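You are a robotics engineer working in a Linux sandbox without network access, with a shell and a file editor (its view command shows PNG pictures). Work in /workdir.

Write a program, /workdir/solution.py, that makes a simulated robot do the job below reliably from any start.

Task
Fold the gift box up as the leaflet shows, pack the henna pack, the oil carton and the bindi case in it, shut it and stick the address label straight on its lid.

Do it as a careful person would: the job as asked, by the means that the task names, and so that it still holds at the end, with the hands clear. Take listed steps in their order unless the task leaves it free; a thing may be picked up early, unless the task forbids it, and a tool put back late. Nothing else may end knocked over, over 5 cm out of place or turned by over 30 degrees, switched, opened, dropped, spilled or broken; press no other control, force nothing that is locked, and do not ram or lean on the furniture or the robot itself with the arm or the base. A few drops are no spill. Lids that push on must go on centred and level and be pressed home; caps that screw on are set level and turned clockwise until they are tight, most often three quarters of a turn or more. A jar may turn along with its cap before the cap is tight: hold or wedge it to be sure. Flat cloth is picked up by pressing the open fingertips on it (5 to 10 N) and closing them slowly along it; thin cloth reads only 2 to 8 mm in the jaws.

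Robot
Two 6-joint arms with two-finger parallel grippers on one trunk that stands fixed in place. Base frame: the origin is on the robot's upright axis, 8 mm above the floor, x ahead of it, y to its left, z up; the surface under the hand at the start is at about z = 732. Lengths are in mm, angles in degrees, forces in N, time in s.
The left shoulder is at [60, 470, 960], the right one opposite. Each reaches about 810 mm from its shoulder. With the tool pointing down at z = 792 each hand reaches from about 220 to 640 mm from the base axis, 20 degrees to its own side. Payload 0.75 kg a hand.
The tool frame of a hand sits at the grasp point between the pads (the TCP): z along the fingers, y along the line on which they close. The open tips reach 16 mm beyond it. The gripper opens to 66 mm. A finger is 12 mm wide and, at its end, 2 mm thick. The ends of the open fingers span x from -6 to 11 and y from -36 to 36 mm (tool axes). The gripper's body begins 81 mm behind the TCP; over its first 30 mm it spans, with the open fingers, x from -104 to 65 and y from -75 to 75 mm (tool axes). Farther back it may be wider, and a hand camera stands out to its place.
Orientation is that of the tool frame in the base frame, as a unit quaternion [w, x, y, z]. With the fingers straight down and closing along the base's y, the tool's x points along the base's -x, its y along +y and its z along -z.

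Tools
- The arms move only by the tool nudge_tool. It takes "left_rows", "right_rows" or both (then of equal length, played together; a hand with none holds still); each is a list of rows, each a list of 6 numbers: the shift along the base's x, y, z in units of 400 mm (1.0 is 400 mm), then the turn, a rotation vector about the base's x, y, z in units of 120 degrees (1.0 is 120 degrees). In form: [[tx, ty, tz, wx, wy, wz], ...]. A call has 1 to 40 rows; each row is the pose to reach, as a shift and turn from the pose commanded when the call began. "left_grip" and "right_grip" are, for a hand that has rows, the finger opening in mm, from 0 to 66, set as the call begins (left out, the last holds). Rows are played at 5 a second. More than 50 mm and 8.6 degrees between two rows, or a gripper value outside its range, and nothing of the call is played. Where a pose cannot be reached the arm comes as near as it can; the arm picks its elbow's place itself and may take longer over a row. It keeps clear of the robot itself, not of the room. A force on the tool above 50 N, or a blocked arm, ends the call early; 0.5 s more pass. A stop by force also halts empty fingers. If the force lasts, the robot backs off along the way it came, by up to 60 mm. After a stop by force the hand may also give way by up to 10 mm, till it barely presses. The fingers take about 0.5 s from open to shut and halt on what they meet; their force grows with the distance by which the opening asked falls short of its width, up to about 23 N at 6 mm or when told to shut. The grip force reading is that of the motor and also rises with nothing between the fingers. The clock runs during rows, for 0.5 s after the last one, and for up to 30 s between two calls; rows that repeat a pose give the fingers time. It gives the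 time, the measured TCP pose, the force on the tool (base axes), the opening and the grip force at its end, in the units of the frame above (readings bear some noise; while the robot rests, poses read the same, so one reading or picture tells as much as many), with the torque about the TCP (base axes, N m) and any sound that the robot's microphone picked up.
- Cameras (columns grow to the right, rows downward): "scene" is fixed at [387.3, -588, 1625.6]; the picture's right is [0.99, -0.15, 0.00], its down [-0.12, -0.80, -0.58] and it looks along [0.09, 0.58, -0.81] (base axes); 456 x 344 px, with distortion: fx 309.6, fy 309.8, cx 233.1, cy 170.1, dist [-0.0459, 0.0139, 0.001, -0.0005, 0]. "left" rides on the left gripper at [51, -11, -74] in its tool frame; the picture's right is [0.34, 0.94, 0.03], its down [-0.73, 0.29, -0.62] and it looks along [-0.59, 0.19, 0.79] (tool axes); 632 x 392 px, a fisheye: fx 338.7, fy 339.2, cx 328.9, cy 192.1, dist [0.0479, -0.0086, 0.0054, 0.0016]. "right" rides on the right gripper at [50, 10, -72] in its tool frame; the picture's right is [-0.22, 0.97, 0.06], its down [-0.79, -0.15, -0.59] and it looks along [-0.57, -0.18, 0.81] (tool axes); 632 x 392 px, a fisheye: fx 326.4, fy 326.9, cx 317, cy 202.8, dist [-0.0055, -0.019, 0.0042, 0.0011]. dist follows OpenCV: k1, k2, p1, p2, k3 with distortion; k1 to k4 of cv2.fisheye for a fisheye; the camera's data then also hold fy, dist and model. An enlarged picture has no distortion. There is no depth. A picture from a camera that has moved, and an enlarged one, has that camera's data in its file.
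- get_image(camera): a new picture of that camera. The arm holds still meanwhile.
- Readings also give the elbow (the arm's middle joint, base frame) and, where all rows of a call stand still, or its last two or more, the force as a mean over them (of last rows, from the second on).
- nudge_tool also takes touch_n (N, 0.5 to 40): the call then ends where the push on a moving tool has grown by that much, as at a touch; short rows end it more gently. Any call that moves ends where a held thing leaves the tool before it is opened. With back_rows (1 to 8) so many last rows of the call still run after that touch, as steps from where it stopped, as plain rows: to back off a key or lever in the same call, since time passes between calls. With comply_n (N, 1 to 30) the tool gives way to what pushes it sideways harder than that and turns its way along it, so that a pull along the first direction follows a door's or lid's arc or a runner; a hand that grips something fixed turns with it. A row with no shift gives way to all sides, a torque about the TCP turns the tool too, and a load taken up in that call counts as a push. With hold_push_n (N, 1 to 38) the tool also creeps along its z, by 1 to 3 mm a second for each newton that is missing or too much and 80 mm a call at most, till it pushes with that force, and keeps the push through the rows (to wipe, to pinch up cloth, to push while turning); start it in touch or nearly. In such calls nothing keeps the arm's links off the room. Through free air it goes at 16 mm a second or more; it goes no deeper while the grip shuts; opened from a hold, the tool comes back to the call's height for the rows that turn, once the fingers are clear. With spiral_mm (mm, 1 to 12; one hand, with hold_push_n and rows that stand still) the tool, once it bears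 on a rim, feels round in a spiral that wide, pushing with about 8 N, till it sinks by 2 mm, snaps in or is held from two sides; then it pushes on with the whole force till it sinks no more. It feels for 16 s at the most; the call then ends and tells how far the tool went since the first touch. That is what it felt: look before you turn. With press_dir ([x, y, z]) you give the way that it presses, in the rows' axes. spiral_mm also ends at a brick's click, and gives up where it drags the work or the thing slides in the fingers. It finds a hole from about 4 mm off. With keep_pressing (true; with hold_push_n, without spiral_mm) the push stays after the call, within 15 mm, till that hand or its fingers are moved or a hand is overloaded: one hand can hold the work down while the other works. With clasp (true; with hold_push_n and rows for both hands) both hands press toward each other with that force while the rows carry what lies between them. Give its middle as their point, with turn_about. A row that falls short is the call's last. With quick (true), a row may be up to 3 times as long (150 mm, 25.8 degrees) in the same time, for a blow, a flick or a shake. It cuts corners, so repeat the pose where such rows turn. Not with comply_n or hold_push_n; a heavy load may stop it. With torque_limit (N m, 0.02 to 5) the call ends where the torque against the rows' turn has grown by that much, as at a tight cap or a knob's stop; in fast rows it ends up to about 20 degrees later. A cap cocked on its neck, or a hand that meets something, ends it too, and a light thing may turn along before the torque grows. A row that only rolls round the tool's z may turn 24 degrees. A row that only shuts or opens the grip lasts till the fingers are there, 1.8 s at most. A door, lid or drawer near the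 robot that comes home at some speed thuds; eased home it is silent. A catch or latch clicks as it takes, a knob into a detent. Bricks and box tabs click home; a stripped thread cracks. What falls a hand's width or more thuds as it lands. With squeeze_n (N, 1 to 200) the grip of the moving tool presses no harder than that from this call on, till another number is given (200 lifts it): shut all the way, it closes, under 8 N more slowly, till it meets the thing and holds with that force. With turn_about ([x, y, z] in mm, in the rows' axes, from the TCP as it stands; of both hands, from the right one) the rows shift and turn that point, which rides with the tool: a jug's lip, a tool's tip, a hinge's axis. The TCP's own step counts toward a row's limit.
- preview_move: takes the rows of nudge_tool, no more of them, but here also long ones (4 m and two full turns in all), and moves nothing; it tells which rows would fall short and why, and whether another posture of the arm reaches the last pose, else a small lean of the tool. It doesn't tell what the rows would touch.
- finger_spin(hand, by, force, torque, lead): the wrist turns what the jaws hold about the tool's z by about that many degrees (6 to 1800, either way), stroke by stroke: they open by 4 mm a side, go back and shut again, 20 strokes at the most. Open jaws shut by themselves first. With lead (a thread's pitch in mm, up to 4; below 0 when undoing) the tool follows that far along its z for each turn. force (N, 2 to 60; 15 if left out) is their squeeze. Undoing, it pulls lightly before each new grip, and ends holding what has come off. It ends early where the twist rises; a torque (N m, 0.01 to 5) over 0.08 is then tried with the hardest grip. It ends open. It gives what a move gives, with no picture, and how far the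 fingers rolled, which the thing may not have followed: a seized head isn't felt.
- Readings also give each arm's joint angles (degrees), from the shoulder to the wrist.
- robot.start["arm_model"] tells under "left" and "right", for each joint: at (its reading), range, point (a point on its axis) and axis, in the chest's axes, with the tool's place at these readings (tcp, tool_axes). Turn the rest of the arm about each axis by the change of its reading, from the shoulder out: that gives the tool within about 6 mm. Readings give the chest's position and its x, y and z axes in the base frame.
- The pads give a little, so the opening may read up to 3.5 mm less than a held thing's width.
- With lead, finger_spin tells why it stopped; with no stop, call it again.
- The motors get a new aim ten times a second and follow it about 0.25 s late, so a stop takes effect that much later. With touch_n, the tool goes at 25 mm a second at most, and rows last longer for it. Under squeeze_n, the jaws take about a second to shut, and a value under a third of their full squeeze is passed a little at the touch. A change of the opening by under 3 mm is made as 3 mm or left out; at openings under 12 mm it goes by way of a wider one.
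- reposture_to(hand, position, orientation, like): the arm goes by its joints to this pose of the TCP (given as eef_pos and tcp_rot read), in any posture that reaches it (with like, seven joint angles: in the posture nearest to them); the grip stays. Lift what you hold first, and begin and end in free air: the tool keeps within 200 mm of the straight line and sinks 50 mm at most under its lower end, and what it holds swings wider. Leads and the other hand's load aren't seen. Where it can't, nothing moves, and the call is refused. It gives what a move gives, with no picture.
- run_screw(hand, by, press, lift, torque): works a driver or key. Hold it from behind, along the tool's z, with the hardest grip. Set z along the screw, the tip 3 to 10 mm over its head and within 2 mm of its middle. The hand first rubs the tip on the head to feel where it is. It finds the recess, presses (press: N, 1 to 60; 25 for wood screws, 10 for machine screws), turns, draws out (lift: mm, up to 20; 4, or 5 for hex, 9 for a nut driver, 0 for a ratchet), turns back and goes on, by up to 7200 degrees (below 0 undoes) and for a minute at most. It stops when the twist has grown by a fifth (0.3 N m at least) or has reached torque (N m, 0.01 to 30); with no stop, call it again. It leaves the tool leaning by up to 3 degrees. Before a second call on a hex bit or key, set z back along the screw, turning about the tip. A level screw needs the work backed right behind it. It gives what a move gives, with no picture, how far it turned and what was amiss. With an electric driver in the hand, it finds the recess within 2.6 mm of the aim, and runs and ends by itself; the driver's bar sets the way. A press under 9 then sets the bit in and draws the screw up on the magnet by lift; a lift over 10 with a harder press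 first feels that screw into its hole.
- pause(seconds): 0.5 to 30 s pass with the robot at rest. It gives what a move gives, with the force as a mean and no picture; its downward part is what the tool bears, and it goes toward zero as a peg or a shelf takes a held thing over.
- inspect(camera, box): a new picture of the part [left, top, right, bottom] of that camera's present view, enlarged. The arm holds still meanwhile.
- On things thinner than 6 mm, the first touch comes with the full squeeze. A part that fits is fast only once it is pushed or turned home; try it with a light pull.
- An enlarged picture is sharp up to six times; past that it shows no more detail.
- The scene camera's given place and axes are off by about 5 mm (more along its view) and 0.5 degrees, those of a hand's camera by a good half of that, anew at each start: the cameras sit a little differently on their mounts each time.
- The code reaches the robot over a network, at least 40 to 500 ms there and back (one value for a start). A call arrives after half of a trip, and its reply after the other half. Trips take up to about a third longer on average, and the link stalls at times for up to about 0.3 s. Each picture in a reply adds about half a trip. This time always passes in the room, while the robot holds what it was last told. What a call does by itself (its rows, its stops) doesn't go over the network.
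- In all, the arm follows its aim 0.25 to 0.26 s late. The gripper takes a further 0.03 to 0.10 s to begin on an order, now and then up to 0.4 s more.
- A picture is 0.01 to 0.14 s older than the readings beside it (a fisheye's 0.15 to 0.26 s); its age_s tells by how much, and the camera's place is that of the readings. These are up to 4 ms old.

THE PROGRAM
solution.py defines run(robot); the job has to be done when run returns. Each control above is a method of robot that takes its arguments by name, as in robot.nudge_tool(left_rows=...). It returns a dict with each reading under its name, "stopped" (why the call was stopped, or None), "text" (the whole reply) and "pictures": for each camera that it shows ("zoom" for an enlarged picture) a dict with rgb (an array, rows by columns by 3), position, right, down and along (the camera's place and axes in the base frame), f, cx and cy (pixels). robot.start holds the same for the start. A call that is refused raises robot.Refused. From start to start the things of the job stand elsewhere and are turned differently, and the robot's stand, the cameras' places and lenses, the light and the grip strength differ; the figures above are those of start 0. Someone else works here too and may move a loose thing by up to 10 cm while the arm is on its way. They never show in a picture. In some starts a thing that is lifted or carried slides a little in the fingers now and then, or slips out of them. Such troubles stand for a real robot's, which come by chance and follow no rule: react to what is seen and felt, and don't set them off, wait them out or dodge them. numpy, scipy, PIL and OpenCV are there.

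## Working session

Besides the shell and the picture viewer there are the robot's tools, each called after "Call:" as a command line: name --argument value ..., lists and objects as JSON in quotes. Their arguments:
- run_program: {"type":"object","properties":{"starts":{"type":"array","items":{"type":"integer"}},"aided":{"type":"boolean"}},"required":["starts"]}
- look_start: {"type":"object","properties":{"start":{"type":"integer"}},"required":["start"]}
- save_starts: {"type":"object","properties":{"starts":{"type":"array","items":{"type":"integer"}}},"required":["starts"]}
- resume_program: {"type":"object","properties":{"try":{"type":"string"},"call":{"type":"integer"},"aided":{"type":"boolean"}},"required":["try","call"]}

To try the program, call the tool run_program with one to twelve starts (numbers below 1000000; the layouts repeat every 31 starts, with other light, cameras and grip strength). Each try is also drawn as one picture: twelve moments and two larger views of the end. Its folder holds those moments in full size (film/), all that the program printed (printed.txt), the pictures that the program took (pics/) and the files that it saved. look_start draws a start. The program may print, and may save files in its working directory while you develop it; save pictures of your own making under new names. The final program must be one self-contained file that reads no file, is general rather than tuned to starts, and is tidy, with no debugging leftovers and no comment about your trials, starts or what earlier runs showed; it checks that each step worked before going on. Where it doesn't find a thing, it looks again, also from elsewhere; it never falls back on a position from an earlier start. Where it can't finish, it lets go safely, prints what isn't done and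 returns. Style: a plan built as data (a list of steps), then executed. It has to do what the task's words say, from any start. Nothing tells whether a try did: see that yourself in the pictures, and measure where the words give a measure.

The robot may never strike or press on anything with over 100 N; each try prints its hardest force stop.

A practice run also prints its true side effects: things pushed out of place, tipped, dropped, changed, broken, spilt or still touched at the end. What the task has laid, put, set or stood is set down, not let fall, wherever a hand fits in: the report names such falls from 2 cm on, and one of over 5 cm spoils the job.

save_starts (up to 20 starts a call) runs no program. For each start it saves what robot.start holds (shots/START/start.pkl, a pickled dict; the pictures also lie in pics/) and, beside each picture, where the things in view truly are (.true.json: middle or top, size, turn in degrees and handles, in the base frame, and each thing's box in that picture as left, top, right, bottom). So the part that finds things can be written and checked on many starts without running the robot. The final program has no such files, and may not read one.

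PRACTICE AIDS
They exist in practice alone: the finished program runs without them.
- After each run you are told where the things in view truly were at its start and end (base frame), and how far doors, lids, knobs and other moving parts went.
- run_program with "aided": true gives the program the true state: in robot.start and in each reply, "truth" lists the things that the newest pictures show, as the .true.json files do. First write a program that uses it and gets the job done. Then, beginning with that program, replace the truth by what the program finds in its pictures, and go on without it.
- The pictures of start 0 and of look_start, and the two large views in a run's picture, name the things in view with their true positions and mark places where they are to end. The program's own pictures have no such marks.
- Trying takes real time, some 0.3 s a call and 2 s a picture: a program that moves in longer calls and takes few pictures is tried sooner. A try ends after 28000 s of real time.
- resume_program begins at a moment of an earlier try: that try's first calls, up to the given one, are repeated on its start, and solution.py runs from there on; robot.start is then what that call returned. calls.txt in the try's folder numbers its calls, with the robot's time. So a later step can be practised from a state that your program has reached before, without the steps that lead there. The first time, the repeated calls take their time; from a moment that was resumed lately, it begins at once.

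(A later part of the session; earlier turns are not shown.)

View /workdir/pics/m.png

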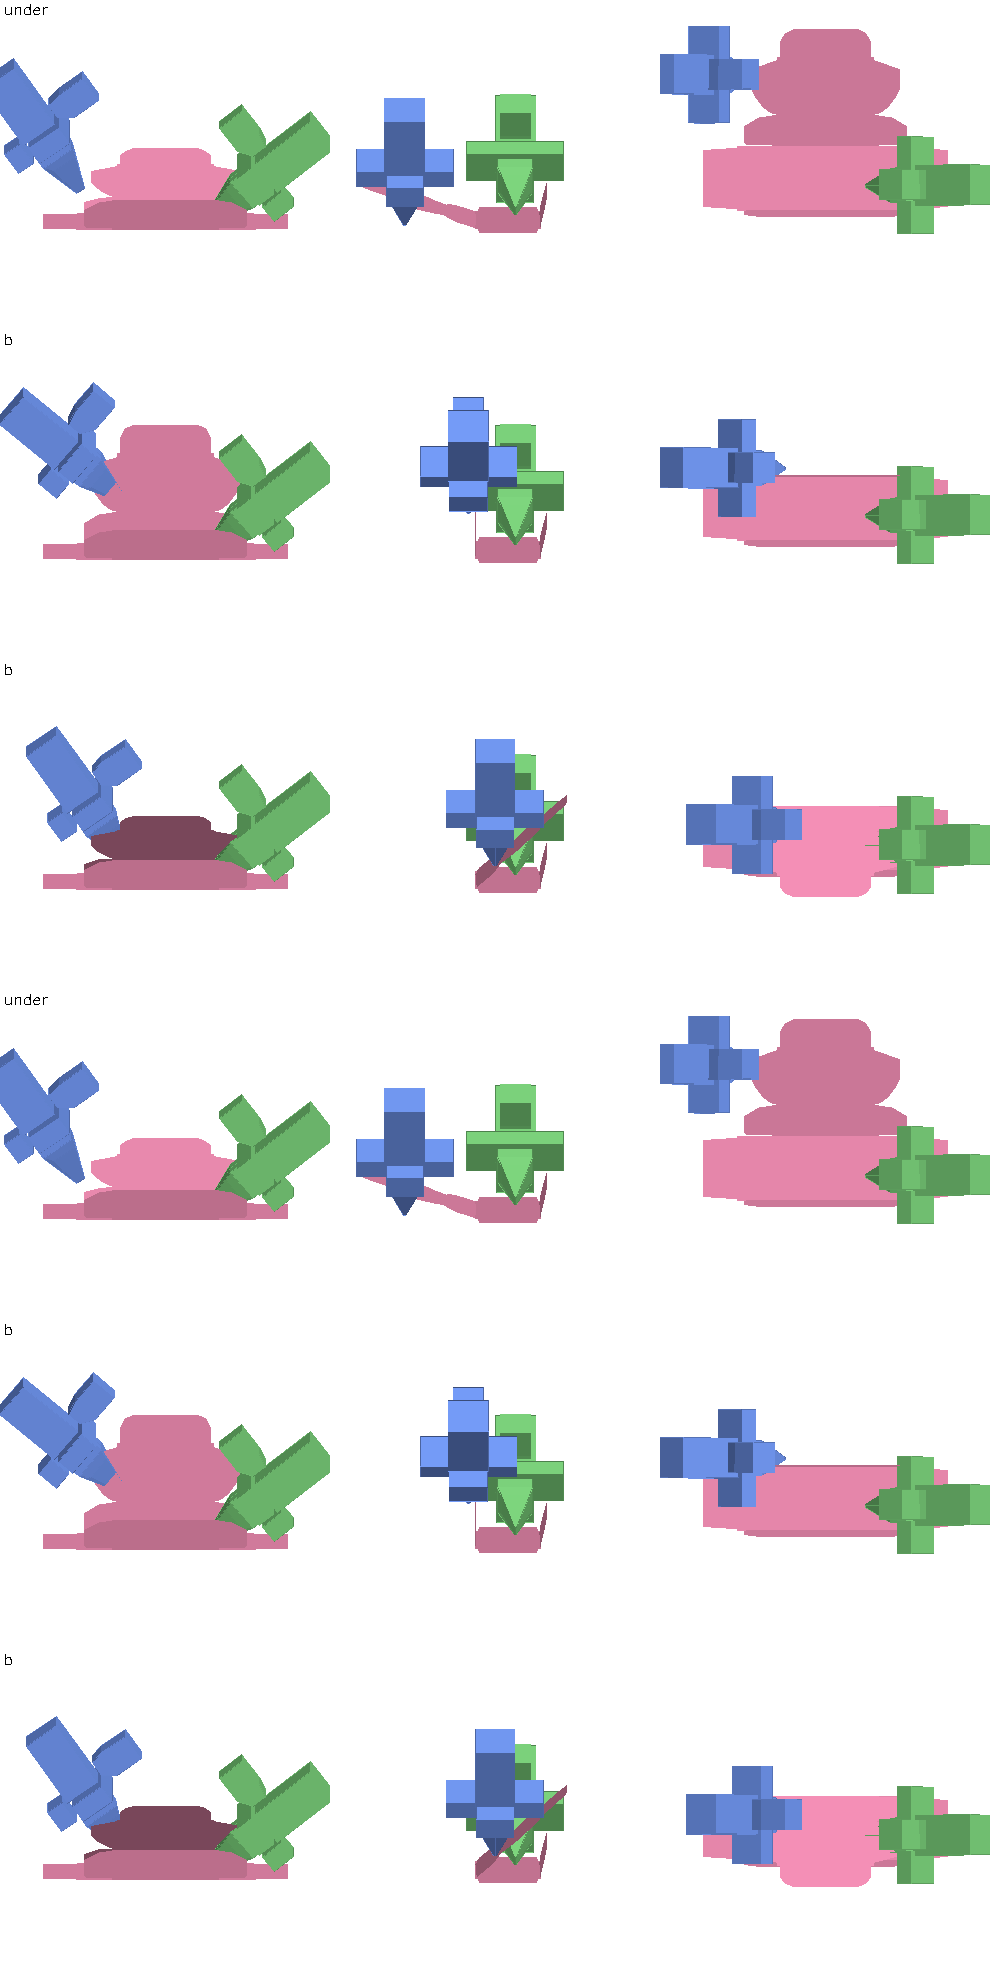

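```bash
cd /workdir && ls && ls dev src runs
```

```text
L
build.py
dev
mont.py
pics
runs
shots
show.py
solution.py
src
start0
dev:
base0.py
base1.py
blank.py
cal.pkl
cam.py
dry.py
e1.py
e2.py
e3.py
e4.py
e5.py
hooks.py
kin.py
lib.py
model.py
stats.py
t1.py
t10.py
t11.py
t2.py
t3.py
t4.py
t5.py
t6.py
t7.py
t8.py
t9.py

runs:
002_start0
003_start0
004_start2
005_start1
005_start8
006_start1
007_start1
008_start1
009_start1
010_start1
011_start1
012_start1
013_start1
014_start1
015_start1
016_start1
017_start1
018_start1
019_start1
020_start1
021_start1

src:
10_geometry.py
20_motion.py
30_vision.py
40_calibrate.py
50_job.py
```

```bash
cd /workdir && cat src/10_geometry.py src/20_motion.py
```

```text
"""Fold a roll-end gift box, pack three gifts in it, shut it and label its lid.

Lengths are in mm and angles in degrees. A pose is a pair (position, rotation matrix).
The box frame has its origin on the table under the middle of the box's floor,
x from the front wall to the back wall, y to the left and z up.
"""
import cv2
import numpy as np
from scipy import ndimage as ndi
from scipy.optimize import least_squares
from scipy.spatial.transform import Rotation

HANDS = ("left", "right")
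SIDE = {"left": 1.0, "right": -1.0}
OTHER = {"left": "right", "right": "left"}


class Failed(Exception):
    """A step did not work and cannot be mended."""


# ---------------------------------------------------------------- geometry

def vec(*values):
    return np.array(values, float)


def unit(v):
    return v / np.linalg.norm(v, axis=-1, keepdims=True)


def cos(angle):
    return np.cos(np.radians(angle))


def sin(angle):
    return np.sin(np.radians(angle))


def atan2(y, x):
    return np.degrees(np.arctan2(y, x))


def acos(c):
    return np.degrees(np.arccos(np.clip(c, -1, 1)))


def wrap(angle, period=360.0):
    return (angle + period / 2) % period - period / 2


def rx(a):
    return np.array([[1, 0, 0], [0, cos(a), -sin(a)], [0, sin(a), cos(a)]])


def ry(a):
    return np.array([[cos(a), 0, sin(a)], [0, 1, 0], [-sin(a), 0, cos(a)]])


def rz(a):
    return np.array([[cos(a), -sin(a), 0], [sin(a), cos(a), 0], [0, 0, 1]])


def turn_of(matrix):
    return Rotation.from_matrix(matrix).as_rotvec(degrees=True)


def matrix_of(turn):
    return Rotation.from_rotvec(turn, degrees=True).as_matrix()


def compose(a, b):
    return a[0] + a[1] @ b[0], a[1] @ b[1]


def invert(a):
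    return -a[1].T @ a[0], a[1].T


def apply(pose, points):
    return np.asarray(points, float) @ pose[1].T + pose[0]


def blend(a, b, share):
    return a[0] + share * (b[0] - a[0]), matrix_of(share * turn_of(b[1] @ a[1].T)) @ a[1]


def yaw_of(pose):
    return atan2(pose[1][1, 0], pose[1][0, 0])


UP = vec(0, 0, 1)
DOWN = ry(180)

# ---------------------------------------------------------------- arm kinematics

UPPER_ARM, FOREARM, WRIST_TO_TCP, ELBOW_CRANK = 305.94, 300.0, 199.8, 11.31
TCP_TO_TIP = 16.0
JOINT_LOW = vec(-170, -100, 22, -170, 8, -170)
JOINT_HIGH = vec(170, 68, 174, 170, 123, 170)


def shoulder(hand):
    return vec(60, 470 * SIDE[hand], 960)


def chain(hand, q):
    """The TCP pose, and a point on each joint's axis and that axis."""
    s = -SIDE[hand]
    waist = rz(s * q[0])
    fore = waist @ ry(q[1] + q[2])
    rolled = fore @ rz(s * q[3])
    tool = rolled @ ry(q[4]) @ rz(s * q[5])
    root = shoulder(hand)
    elbow = root + waist @ ry(q[1] + ELBOW_CRANK)[:, 2] * UPPER_ARM
    wrist = elbow + fore[:, 2] * FOREARM
    points = np.array([root, root, elbow, wrist, wrist, wrist])
    axes = np.array([s * UP, waist[:, 1], waist[:, 1], s * fore[:, 2], rolled[:, 1], s * tool[:, 2]])
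    return (wrist + tool[:, 2] * WRIST_TO_TCP, tool), points, axes


def forward(hand, q):
    return chain(hand, q)[0]


def inverse(hand, pose):
    """Joint angles, elbow up, for a TCP pose."""
    s = -SIDE[hand]
    w = pose[0] - pose[1][:, 2] * WRIST_TO_TCP - shoulder(hand)
    bearing, reach = atan2(w[1], w[0]), np.linalg.norm(w)
    lift = acos((UPPER_ARM ** 2 + reach ** 2 - FOREARM ** 2) / (2 * UPPER_ARM * reach))
    bend = acos((reach ** 2 - UPPER_ARM ** 2 - FOREARM ** 2) / (2 * UPPER_ARM * FOREARM))
    upper = atan2(np.hypot(w[0], w[1]), w[2]) - lift - ELBOW_CRANK
    elbow = bend + ELBOW_CRANK
    m = (rz(bearing) @ ry(upper + elbow)).T @ pose[1]
    return vec(s * bearing, upper, elbow, s * atan2(m[1, 2], m[0, 2]), acos(m[2, 2]), s * atan2(m[2, 1], -m[2, 0]))


def gravity_load(hand, q):
    """Rough torque of the arm's own weight on each joint, in N m."""
    (_, tool), points, axes = chain(hand, q)
    root, elbow, wrist = points[0], points[2], points[3]
    links = ((0.8, root + 0.7 * (elbow - root), 2), (0.75, elbow + 0.6 * (wrist - elbow), 3),
             (0.9, wrist + tool @ vec(-12, 0, 90), 6))
    load = np.zeros(6)
    for mass, centre, n in links:
        lever = centre - points[:n]
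        load[:n] += 0.00981 * mass * (lever[:, 0] * axes[:n, 1] - lever[:, 1] * axes[:n, 0])
    return load


def read_pose(reply, hand):
    w, x, y, z = reply[hand + "_tcp_rot"]
    return vec(*reply[hand + "_eef_pos"]), Rotation.from_quat([x, y, z, w]).as_matrix()


# ---------------------------------------------------------------- motion

class Arm:
    """One arm: where its fingertips truly are, and what to command to get them somewhere."""

    SAG = vec(0, -0.15, -0.13, -0.55, -0.4, 0)
    FRICTION = vec(0.28, 0.7, 0.38, 0.1, 0.1, 0.3)
    COMPLIANCE = vec(0.6, 0.21, 0.26, 0.85, 0.5, 1.5)
    push = np.zeros(3)
    lead = np.zeros(6)

    def __init__(self, hand, reply):
        self.hand = hand
        self.offset, self.flex, self.shift = np.zeros(6), np.zeros(6), np.zeros(3)
        self.sag, self.friction = self.SAG.copy(), self.FRICTION.copy()
        self.heading = np.zeros(6)
        self.history = []
        self.read(reply)
        self.aim = self.q.copy()
        self.command = forward(hand, self.motor_angles(self.q, self.heading))[0], DOWN

    def read(self, reply):
        self.q = inverse(self.hand, read_pose(reply, self.hand))
        self.width = reply[self.hand + "_width"]

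    def tip_at(self, q):
        p, r = forward(self.hand, q + self.offset + self.flex * gravity_load(self.hand, q))
        return p + self.shift + TCP_TO_TIP * r[:, 2], r

    @property
    def tip(self):
        return self.tip_at(self.q)

    @property
    def goal(self):
        return self.tip_at(self.aim)

    def joints_for(self, tip):
        q = inverse(self.hand, (tip[0] - self.shift - TCP_TO_TIP * tip[1][:, 2], tip[1])) - self.offset
        return q - self.flex * gravity_load(self.hand, q - self.flex * gravity_load(self.hand, q))

    def reaches(self, tip):
        q = self.joints_for(tip)
        return bool(np.all(q > JOINT_LOW) and np.all(q < JOINT_HIGH))

    def motor_angles(self, q, heading):
        return q + self.sag * gravity_load(self.hand, q) + self.friction * heading

    def rows_for(self, steps):
        """Rows that lead the joints by their sag, their friction and the push wanted at each pose."""
        origin, rows = self.command, []
        for tip, self.push in steps:
            q = self.joints_for(tip)
            _, points, axes = chain(self.hand, q)
            lead = self.COMPLIANCE * np.sum(np.cross(tip[0] - points, self.push) * axes, 1) / 1000
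            self.heading = np.clip(self.heading + (q + lead - self.aim - self.lead) / 0.1, -1, 1)
            self.aim, self.lead = q, lead
            self.command = forward(self.hand, self.motor_angles(q, self.heading) + lead)
            rows.append(np.r_[(self.command[0] - origin[0]) / 400, turn_of(self.command[1] @ origin[1].T) / 120].tolist())
        return rows

    def remember(self):
        self.history.append((self.command, self.q, self.heading, gravity_load(self.hand, self.q)))

    def learn_servo(self):
        """Fit sag, friction and the command's zero to the moves remembered in free air."""
        spread = np.r_[[6.0] * 3, [0.3] * 3, 0.001, 0.02, 0.02, 0.1, 0.1, 0.001, 0.3 * self.FRICTION]

        def misfit(x):
            errors = [inverse(self.hand, (p + x[:3], r @ matrix_of(x[3:6]))) - q
                      - (self.SAG + x[6:12]) * load - (self.FRICTION + x[12:]) * heading
                      for (p, r), q, heading, load in self.history]
            return np.r_[(np.array(errors) / vec(0.08, 0.2, 0.2, 0.2, 0.2, 0.2)).ravel(), x / spread]

        x = least_squares(misfit, np.zeros(18), loss="soft_l1", max_nfev=8).x
        self.command = self.command[0] + x[:3], self.command[1] @ matrix_of(x[3:6])
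        self.sag, self.friction = self.SAG + x[6:12], self.FRICTION + x[12:]
        self.history = []


class Rig:
    """Both arms and the cameras."""

    def __init__(self, robot):
        self.robot = robot
        self.reply = robot.start
        self.arms = {hand: Arm(hand, robot.start) for hand in HANDS}
        self.mounts = {hand: compose(invert(self.arms[hand].tip), camera_pose(robot.start["pictures"][hand]))
                       for hand in HANDS}

    def move(self, paths, speed=100.0, grips=None, dwell=0, **options):
        """Lead the fingertips through (position, rotation[, push]) at `speed` mm/s; two paths go in step."""
        legs = max(len(path) for path in paths.values())
        tips = {hand: [(self.arms[hand].goal, self.arms[hand].push)] for hand in paths}
        for leg in range(legs):
            ends = {}
            for hand, path in paths.items():
                position, rotation, push = (*path[min(leg, len(path) - 1)], np.zeros(3))[:3]
                ends[hand] = *tips[hand][-1], (position, rotation), push
            count = max(max(np.linalg.norm(b[0] - a[0]) / min(speed / 5, 32), np.linalg.norm(g - f) / 5,
                            np.linalg.norm(turn_of(b[1] @ a[1].T)) / min(speed / 10, 5.5)) for a, f, b, g in ends.values())
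            count = max(1, int(np.ceil(count - 1e-3)))
            for hand, (a, f, b, g) in ends.items():
                tips[hand] += [(blend(a, b, t), f + t * (g - f)) for t in np.arange(1, count + 1) / count]
        tips = {hand: poses[1:] + poses[-1:] * dwell for hand, poses in tips.items()}
        for hand, poses in tips.items():
            if not all(self.arms[hand].reaches(pose) for pose, _ in poses):
                raise Failed(f"the {hand} hand cannot reach along its path")
        heard = ""
        for first in range(0, len(next(iter(tips.values()))), 40):
            call = {hand + "_rows": self.arms[hand].rows_for(poses[first:first + 40]) for hand, poses in tips.items()}
            call.update({hand + "_grip": float(width) for hand, width in (grips or {}).items()})
            heard += self.play(dict(call, **options))
            grips = None
        return heard

    def play(self, call):
        self.reply = self.robot.nudge_tool(**call)
        for arm in self.arms.values():
            arm.read(self.reply)
        if self.reply["stopped"] or "out of reach" in self.reply["text"]:
            raise Failed("a move ended early")
        return self.reply["text"]

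    def grip(self, hand, width, **options):
        self.move({hand: [(*self.arms[hand].goal, self.arms[hand].push)]}, grips={hand: width}, dwell=3, **options)
        return self.arms[hand].width

    def look(self, camera):
        picture = self.robot.get_image(camera=camera)["pictures"][camera]
        pose = compose(self.arms[camera].tip, self.mounts[camera]) if camera in HANDS else camera_pose(picture)
        return View(picture, pose)
```

```bash
cd /workdir && cat src/30_vision.py src/40_calibrate.py src/50_job.py
```

```text
# ---------------------------------------------------------------- pictures

def camera_pose(picture):
    axes = np.array([picture["right"], picture["down"], picture["along"]], float).T
    return vec(*picture["position"]), Rotation.from_matrix(axes).as_matrix()


def sample(image, pixels):
    """Image values at pixels; NaN outside the picture."""
    grid = pixels.astype(np.float32).reshape(len(pixels), -1, 2)
    values = cv2.remap(image, grid[..., 0], grid[..., 1], cv2.INTER_LINEAR,
                       borderMode=cv2.BORDER_CONSTANT, borderValue=(np.nan,) * 4)
    return values.reshape(pixels.shape[:-1] + image.shape[2:])


class View:
    """A picture with its lens and the camera's pose."""

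    def __init__(self, picture, pose):
        self.lens = {key: value for key, value in picture.items() if key != "rgb"}
        self.rgb = np.asarray(picture["rgb"], np.uint8)
        self.pose = pose

    def pixels(self, points):
        """Pixels of points given in the camera's frame."""
        lens = self.lens
        x, y, z = np.moveaxis(points, -1, 0)
        if lens.get("model") == "fisheye":
            radius = np.hypot(x, y) + 1e-9
            angle = np.arctan2(radius, z)
            gain = angle * np.polyval([*lens["dist"][::-1], 1], angle ** 2) / radius
            x, y = x * gain, y * gain
        else:
            x, y = x / np.maximum(z, 1e-3), y / np.maximum(z, 1e-3)
            if "dist" in lens:
                k1, k2, p1, p2, k3 = lens["dist"]
                r2 = x * x + y * y
                gain = np.polyval([k3, k2, k1, 1], r2)
                x, y = (x * gain + 2 * p1 * x * y + p2 * (r2 + 2 * x * x),
                        y * gain + p1 * (r2 + 2 * y * y) + 2 * p2 * x * y)
        return np.stack([lens["cx"] + lens["f"] * x, lens["cy"] + lens.get("fy", lens["f"]) * y], -1)

    def project(self, points):
        return self.pixels(apply(invert(self.pose), points))

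    def smooth(self):
        return cv2.GaussianBlur(self.rgb.astype(np.float32), (0, 0), 0.7)

    def dark(self):
        """Where the robot's own black parts fill the picture."""
        value = self.smooth().max(-1)
        dark = value < 0.42 * np.percentile(value, 75)
        return ndi.binary_dilation(ndi.binary_opening(dark, iterations=2), iterations=3)

    def pinkness(self):
        """High on the card, lower on the table, NaN on the robot."""
        pink = np.log(self.smooth() + 12) @ np.float32([0.3, -1, 0.7])
        pink[self.dark()] = np.nan
        return pink


def edge_points(polygon, step=4.0, shortest=5.0, trim=1.5):
    """Points along a flat polygon's sides, and the outward normals there."""
    polygon = np.asarray(polygon, float)
    following = np.roll(polygon, -1, 0)
    winding = np.sign(np.sum(polygon[:, 0] * following[:, 1] - polygon[:, 1] * following[:, 0]))
    points, normals = [], []
    for a, b in zip(polygon, following):
        length = np.linalg.norm(b - a)
        if length >= shortest:
            along, count = (b - a) / length, max(1, int((length - 2 * trim) / step))
            for s in trim + (np.arange(count) + 0.5) / count * (length - 2 * trim):
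                points.append([*(a + along * s), 0])
                normals.append([winding * along[1], -winding * along[0], 0])
    return np.array(points), np.array(normals)


def strongest(response, offsets, reach):
    """For each row, the offset of the highest response, nearer ones preferred, and its height."""
    best = np.clip((response * np.exp(-0.5 * (offsets / reach) ** 2)).argmax(1), 1, len(offsets) - 2)
    before, peak, after = (response[np.arange(len(best)), best + d] for d in (-1, 0, 1))
    fine = np.clip(0.5 * (before - after) / (before - 2 * peak + after - 1e-9), -1, 1)
    return offsets[best] + fine * (offsets[1] - offsets[0]), peak


# ---------------------------------------------------------------- the flat blank

CARD = 3.0
HALF_OUTLINE = [
    (-93.8, 0), (-94.6, 3.8), (-96.7, 7.1), (-100, 9.2), (-103.7, 10), (-103.7, 85), (-101.6, 85), (-100, 106.7),
    (-85.9, 131.4), (-58.3, 131.4), (-54.3, 127.4), (-52.3, 127.4), (-52.3, 141.4), (-48.4, 141.4), (-45.4, 197.5),
    (-8, 197.5), (-7, 200.2), (7, 200.2), (8, 197.5), (45.4, 197.5), (48.4, 141.4), (52.3, 141.4), (52.3, 127.4),
    (54.3, 127.4), (58.3, 131.4), (85.9, 131.4), (100, 106.7), (101.6, 85), (103.5, 85), (103.5, 77), (105.8, 77),
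    (108.8, 88.5), (118, 100), (133, 111.8), (148.5, 120), (181.5, 120), (196.1, 77), (203, 77), (203, 72), (229, 72),
    (236.5, 70), (242.8, 65.3), (247.2, 59), (249.2, 51.7), (249.2, 0)]
OUTLINE = np.array(HALF_OUTLINE + [(x, -y) for x, y in HALF_OUTLINE[-2:0:-1]])


def search_blank(view, height):
    """Rough pose of the flat blank anywhere on the table."""
    cell, half = 4.0, 75
    xs, ys = np.arange(-150, 950, cell), np.arange(-650, 650, cell)
    ground = np.stack([*np.meshgrid(xs, ys, indexing="ij"), np.full((len(xs), len(ys)), height)], -1)
    pink = sample(view.pinkness(), view.project(ground))
    slopes = np.nan_to_num(np.stack([ndi.gaussian_filter(pink, 0.7, order=o, truncate=2) for o in ((1, 0), (0, 1))], -1))
    slopes /= np.linalg.norm(slopes, axis=-1, keepdims=True) + 0.02
    slopes = cv2.GaussianBlur(slopes.astype(np.float32), (0, 0), 2.0)
    points, normals = edge_points(OUTLINE)
    found = []
    for yaw in range(-60, 61, 3):
        template = np.zeros((2 * half + 1, 2 * half + 1, 2), np.float32)
        cells = np.round((points @ rz(yaw).T)[:, :2] / cell).astype(int) + half
        np.add.at(template, tuple(cells.T), -(normals @ rz(yaw).T)[:, :2])
        _, score, _, (j, i) = cv2.minMaxLoc(cv2.matchTemplate(slopes, template, cv2.TM_CCORR))
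        found.append((score, xs[i + half], ys[j + half], yaw))
    _, x, y, yaw = max(found)
    return vec(x, y, height), rz(yaw)


def fit_blank(view, guess, reaches=(30, 20, 12, 7, 4, 3)):
    """The flat blank's pose in the camera's frame, and how many outline points agree with it."""
    pink = view.pinkness()
    points, normals = edge_points(OUTLINE)
    points[:, 2] = CARD
    pose = compose(invert(view.pose), guess)
    for reach in reaches:
        seen = apply(pose, points)
        pixels = view.pixels(seen)
        along = unit(view.pixels(apply(pose, points + 0.5 * np.cross(UP, normals))) - pixels)
        out = np.c_[-along[:, 1], along[:, 0]]
        offsets = np.arange(-reach - 3, reach + 3.01, 0.5)
        profiles = sample(pink, pixels[:, None] + out[:, None] * offsets[:, None])
        drop = -ndi.gaussian_filter1d(profiles, 1.6 if reach < 10 else 3, axis=1, order=1, truncate=2.5)
        shift, strength = strongest(np.nan_to_num(drop)[:, 5:-5], offsets[5:-5], reach)
        if np.sum(strength > 0) < 30:
            return pose, 0
        use = strength > 0.4 * np.percentile(strength[strength > 0], 70)
        target, out, seen = (pixels + out * shift[:, None])[use], out[use], seen[use]
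        centre = seen.mean(0)

        def nudge(x):
            return centre + x[3:] - matrix_of(x[:3]) @ centre, matrix_of(x[:3])

        fit = least_squares(lambda x: np.sum((view.pixels(apply(nudge(x), seen)) - target) * out, 1),
                            np.zeros(6), loss="cauchy", f_scale=max(0.4, reach / 8), max_nfev=20)
        pose = compose(nudge(fit.x), pose)
    return pose, int(np.sum(np.abs(fit.fun) < 0.8))


# ---------------------------------------------------------------- calibration

NOMINAL_TABLE = 740.0
# Bearing from the shoulder, lean along it, lean across it, roll, and the camera's distance from the blank.
CALIBRATION_VIEWS = [(0, 0, 0, -50, 300), (0, -30, 0, -70, 230), (0, -35, -25, -30, 210), (0, 5, -20, -20, 230),
                     (0, 10, 0, 15, 200), (0, -30, 0, 0, 200), (0, -25, 25, 35, 230), (0, -5, 25, -20, 200),
                     (0, -20, 15, -95, 220), (0, -15, -15, -120, 240)]


def viewpoint(rig, hand, target, rotation, distance):
    """The fingertip pose from which the hand's camera sees a point, clear of the fingers."""
    position, axes = rig.mounts[hand]
    ray = unit(axes @ vec(0, -0.2, 1))
    return target - rotation @ (position + distance * ray), rotation


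def find_blank(rig):
    """Look for the flat blank from above, with either hand and from several places."""
    for hand, x, y in (("right", 310, -80), ("left", 310, 120), ("right", 360, -200), ("left", 380, 60)):
        rig.move({hand: [(vec(x, y, 1020), ry(10) @ DOWN)], OTHER[hand]: [rest_pose(OTHER[hand])]}, 160)
        view = rig.look(hand)
        seen, agreeing = fit_blank(view, search_blank(view, NOMINAL_TABLE))
        if agreeing > 110:
            position = compose(view.pose, seen)
            return position[0], rz(yaw_of(position))
    raise Failed("the flat box is nowhere to be seen")


def rest_pose(hand):
    return vec(330, 380 * SIDE[hand], 1000), rz(-20 * SIDE[hand]) @ DOWN


def survey_blank(rig, hand, blank):
    """See the blank from many postures: a list of (joint angles, the blank's pose in the camera)."""
    arm, s, shots = rig.arms[hand], -SIDE[hand], []
    target = apply(blank, vec(55, 0, 0))
    bearing = atan2(*(target - shoulder(hand))[1::-1])
    for swing, lean, tilt, roll, distance in CALIBRATION_VIEWS:
        for extra in range(0, 40, 5):
            rotation = rz(bearing + s * swing) @ ry(lean - extra) @ rx(s * tilt) @ rz(s * roll) @ DOWN
            position, _ = viewpoint(rig, hand, target, rotation, distance)
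            position[2] = max(position[2], blank[0][2] + 110)
            position[0] += max(0, 260 - (position - 215 * rotation[:, 2])[0], 260 - position[0])
            if arm.joints_for((position, rotation))[2] > 45:
                break
        rig.move({hand: [(position, rotation)]}, 150, dwell=1)
        arm.remember()
        view = rig.look(hand)
        seen, agreeing = fit_blank(view, blank)
        if agreeing < 100:
            seen, agreeing = fit_blank(view, search_blank(view, blank[0][2]))
        if agreeing >= 90:
            shots.append((arm.q, seen))
    rig.move({hand: [rest_pose(hand)]}, 160)
    arm.remember()
    return shots


def solve_calibration(rig, shots, blank):
    """Fit both arms' joint errors, their cameras' mounts and the blank's pose to the shots."""
    spread = np.r_[0.7, 0.7, 0.8, 1.5, 2.0, 2.5, 0.001, 0.05, 0.15, 0.3, 0.3, 0.001, [1.5] * 3, [3.0] * 3, [0.3] * 3]
    usual = np.zeros(21)
    usual[8] = 0.15
    mounts = dict(rig.mounts)
    marks = np.array([[-60, 110, 0], [-60, -110, 0], [180, 0, 0]], float)

    def adopt(x):
        for hand, own in zip(HANDS, x[4:].reshape(2, -1) * spread + usual):
            arm = rig.arms[hand]
            arm.offset, arm.flex, arm.shift = own[:6], own[6:12], own[12:15]
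            rig.mounts[hand] = mounts[hand][0] + own[15:18], matrix_of(own[18:]) @ mounts[hand][1]
        return blank[0] + x[:3], rz(x[3]) @ blank[1]

    def errors(x):
        pose, rows = adopt(x), []
        for hand in HANDS:
            for q, seen in shots[hand]:
                points = np.vstack([marks, invert(seen)[0] * 0.6])
                camera = compose(rig.arms[hand].tip_at(q), rig.mounts[hand])
                rows.append((apply(compose(camera, seen), points) - apply(pose, points)).ravel())
        return np.array(rows)

    x = np.zeros(46)
    for scale in (6.0, 1.5):
        x = least_squares(lambda x: np.r_[scale * np.arcsinh(errors(x).ravel() / 0.8 / scale), x[4:]], x, max_nfev=5).x
    misses = np.sqrt(np.mean(errors(x) ** 2, 1))
    return adopt(x), misses


def calibrate(rig):
    blank = find_blank(rig)
    rig.move({hand: [rest_pose(hand)] for hand in HANDS}, 160)
    shots = {hand: survey_blank(rig, hand, blank) for hand in HANDS}
    blank, misses = solve_calibration(rig, shots, blank)
    log("calibration", [len(s) for s in shots.values()], misses, blank[0], yaw_of(blank))  # DEV
    for arm in rig.arms.values():
        arm.learn_servo()
        log(arm.hand, arm.offset, arm.flex, arm.shift, rig.mounts[arm.hand][0], arm.sag, arm.friction)  # DEV
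    return blank


# ---------------------------------------------------------------- moves in the box's frame

MIRROR = {"left": np.eye(3), "right": np.diag([1.0, -1, 1])}
NO_PUSH = (0, 0, 0)


def attitude(back=0.0, out=0.0, roll=0.0):
    """A left hand that leans toward the box's front and to its own side.

    At roll 0 it closes along y, at roll -90 along x with its camera on the outer side.
    """
    return matrix_of([-out, -back, 0]) @ rz(roll) @ DOWN


def at(point, rotation, finger=(0, 0, 0), push=NO_PUSH):
    """The waypoint that puts a spot on the fingertips at a point, pushing there."""
    return vec(*point) - rotation @ vec(*finger), rotation, vec(*push)


def sweep(first, last, step=10.0):
    return np.linspace(first, last, int(np.ceil(abs(last - first) / step)) + 1)


class Hinge:
    """A crease through a point; its panel points one way when flat and another when folded square."""

    def __init__(self, point, flat, square=(0, 0, 1)):
        self.point, self.flat, self.square = vec(*point), vec(*flat), vec(*square)

    def along(self, angle):
        return self.flat * cos(angle) + self.square * sin(angle)

    def onward(self, angle):
        return self.along(angle + 90)

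    def behind(self, angle, radius, depth=CARD / 2):
        return self.point + radius * self.along(angle) - depth * self.onward(angle)


class Job:
    """The robot at work. Waypoints are written for the left hand and mirrored for the right one."""

    def __init__(self, rig):
        self.rig, self.arms = rig, rig.arms
        self.box = None

    def placed(self, hand, waypoint):
        m, (position, rotation, push) = MIRROR[hand], waypoint
        return *compose(self.box, (m @ position, m @ rotation @ m)), self.box[1] @ m @ push

    def move(self, hand, path, speed=100.0, grip=None, dwell=0, **options):
        return self.rig.move({hand: [self.placed(hand, waypoint) for waypoint in path]}, speed,
                             None if grip is None else {hand: grip}, dwell, **options)

    def where(self, hand, finger=(0, 0, 0)):
        m = MIRROR[hand]
        return m @ apply(compose(invert(self.box), self.arms[hand].tip), m @ vec(*finger))

    def wait(self, seconds):
        self.rig.robot.pause(seconds=seconds)

    def rise(self, hand, height, out=0.0):
        m = MIRROR[hand]
        position, rotation = compose(invert(self.box), self.arms[hand].goal)
        position, rotation = m @ position, m @ rotation @ m
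        if position[2] < height:
            self.move(hand, [at(position, rotation), at((position[0], position[1] + out, height), rotation)], 120)

    def pin(self, hand, x, y, spread=0, lean=45, over=90, force=27.0):
        """Hold the box down with the fingertips."""
        r, edge = attitude(out=lean, roll=-90), (10, 0, 0)
        self.rise(hand, over)
        self.move(hand, [at((x, y, over), r, edge), at((x, y, 12), r, edge)], 150, grip=spread)
        self.move(hand, [at((x, y, CARD), r, edge), at((x, y, CARD), r, edge, (0, 0, -force))], 30)

    def pry(self, hand, hinge, radius, inward, r, finger, angle, preload, effort):
        """Lift a flat panel by the friction of one pad on its cut edge; tells whether it held."""
        edge, inward = hinge.behind(0, radius), vec(*inward)
        outside = edge - 3.5 * inward
        self.move(hand, [at(outside + 80 * UP, r, finger), at(outside + 8 * UP, r, finger)], 150, grip=66)
        self.move(hand, [at(outside, r, finger), at(outside, r, finger, -2 * UP)], 25)
        log('  down', self.where(hand, finger) - edge)  # DEV
        self.move(hand, [at(edge, r, finger, preload / 2 * inward - 2 * UP), at(edge, r, finger, preload * inward - 2 * UP)], 15)
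        log('  set', self.where(hand, finger) - edge)  # DEV
        axis = np.cross(hinge.flat, hinge.square)
        for part in (sweep(0, 0.3 * angle, 120 / radius), sweep(0.35 * angle, 0.6 * angle, 200 / radius), sweep(0.65 * angle, angle, 300 / radius)):
            self.move(hand, [at(hinge.behind(a, radius), r, finger, preload * matrix_of(a * axis) @ inward
                                + effort * np.tanh(2.5 * a / angle) * hinge.onward(a)) for a in part], 40)
            log('  miss', self.where(hand, finger) - hinge.behind(part[-1], radius))  # DEV
        clear = hinge.behind(0.4 * angle, radius) - 10 * inward
        self.move(hand, [at(hinge.behind(0.8 * angle, radius) - 3 * inward, r, finger), at(clear, r, finger)], 60)

    def front_pry(self):
        hinge = Hinge((-51.6, 32, CARD / 2), (-1, 0, 0))
        self.pry("left", hinge, 52.1, (1, 0, 0), attitude(back=7, roll=-90), (2, -33, 0), 42, 11, 3.6)

    def front_crease(self):
        hinge = Hinge((-51.6, 50, CARD / 2), (-1, 0, 0))
        finger = (8, -33, 0)
        path = [at((-110, 50, 4), attitude(14, 5, -90), finger)]
        path += [at(hinge.behind(a, 44), attitude(max(0, 14 - a / 8), min(22, 5 + a / 4), -90), finger, min(4, a / 10) * hinge.onward(a)) for a in sweep(8, 138)]
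        self.move("left", path, 60)
        self.wait(8)
        r = attitude(0, 22, -90)
        self.move("left", [at(hinge.behind(a, 46), r, finger, max(0, a - 100) / 10 * hinge.onward(a)) for a in sweep(125, 60)] + [at((-80, 60, 80), r, finger)], 80)

    def lid_pry(self):
        hinge = Hinge((51.6, 72, CARD / 2), (1, 0, 0))
        r, finger = attitude(back=30, out=12), (10, 33, 0)
        self.move("left", [at((0, 170, 90), attitude(10, 20, -45))], 150)
        self.pry("left", hinge, 164, (0, -1, 0), r, finger, 42, 7, 1.3)

    def back_crease(self):
        def spot(angle, radius, y, depth, out, effort):
            hinge = Hinge((51.6, y, CARD / 2), (1, 0, 0))
            return at(hinge.behind(angle, radius, depth), attitude(0, out, -90), push=effort * hinge.onward(angle))
        self.move("left", [at((215, 70, 110), attitude(30, 12)), at((165, 160, 100), attitude(0, 35, -90)), spot(18, 113, 135, 24, 35, 0)], 150, grip=0)
        draw(self, 'under', F=78, B=18)  # DEV
        for row in ((18, 113, 114, 22, 35, 0), (40, 110, 100, 20, 45, 1.5), (65, 95, 80, 16, 50, 2), (90, 75, 68, 12, 50, 2), (115, 55, 65, 6, 45, 2), (138, 47, 65, 6, 35, 4)):
            self.move("left", [spot(*row)], 60)
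            if row[0] in (90, 138): draw(self, 'b', F=78, B=row[0])  # DEV
        self.wait(8)
        self.move("left", [spot(115, 55, 65, 6, 45, 2), spot(80, 70, 75, 12, 50, 0), spot(65, 80, 140, 12, 40, 0)], 80)
```

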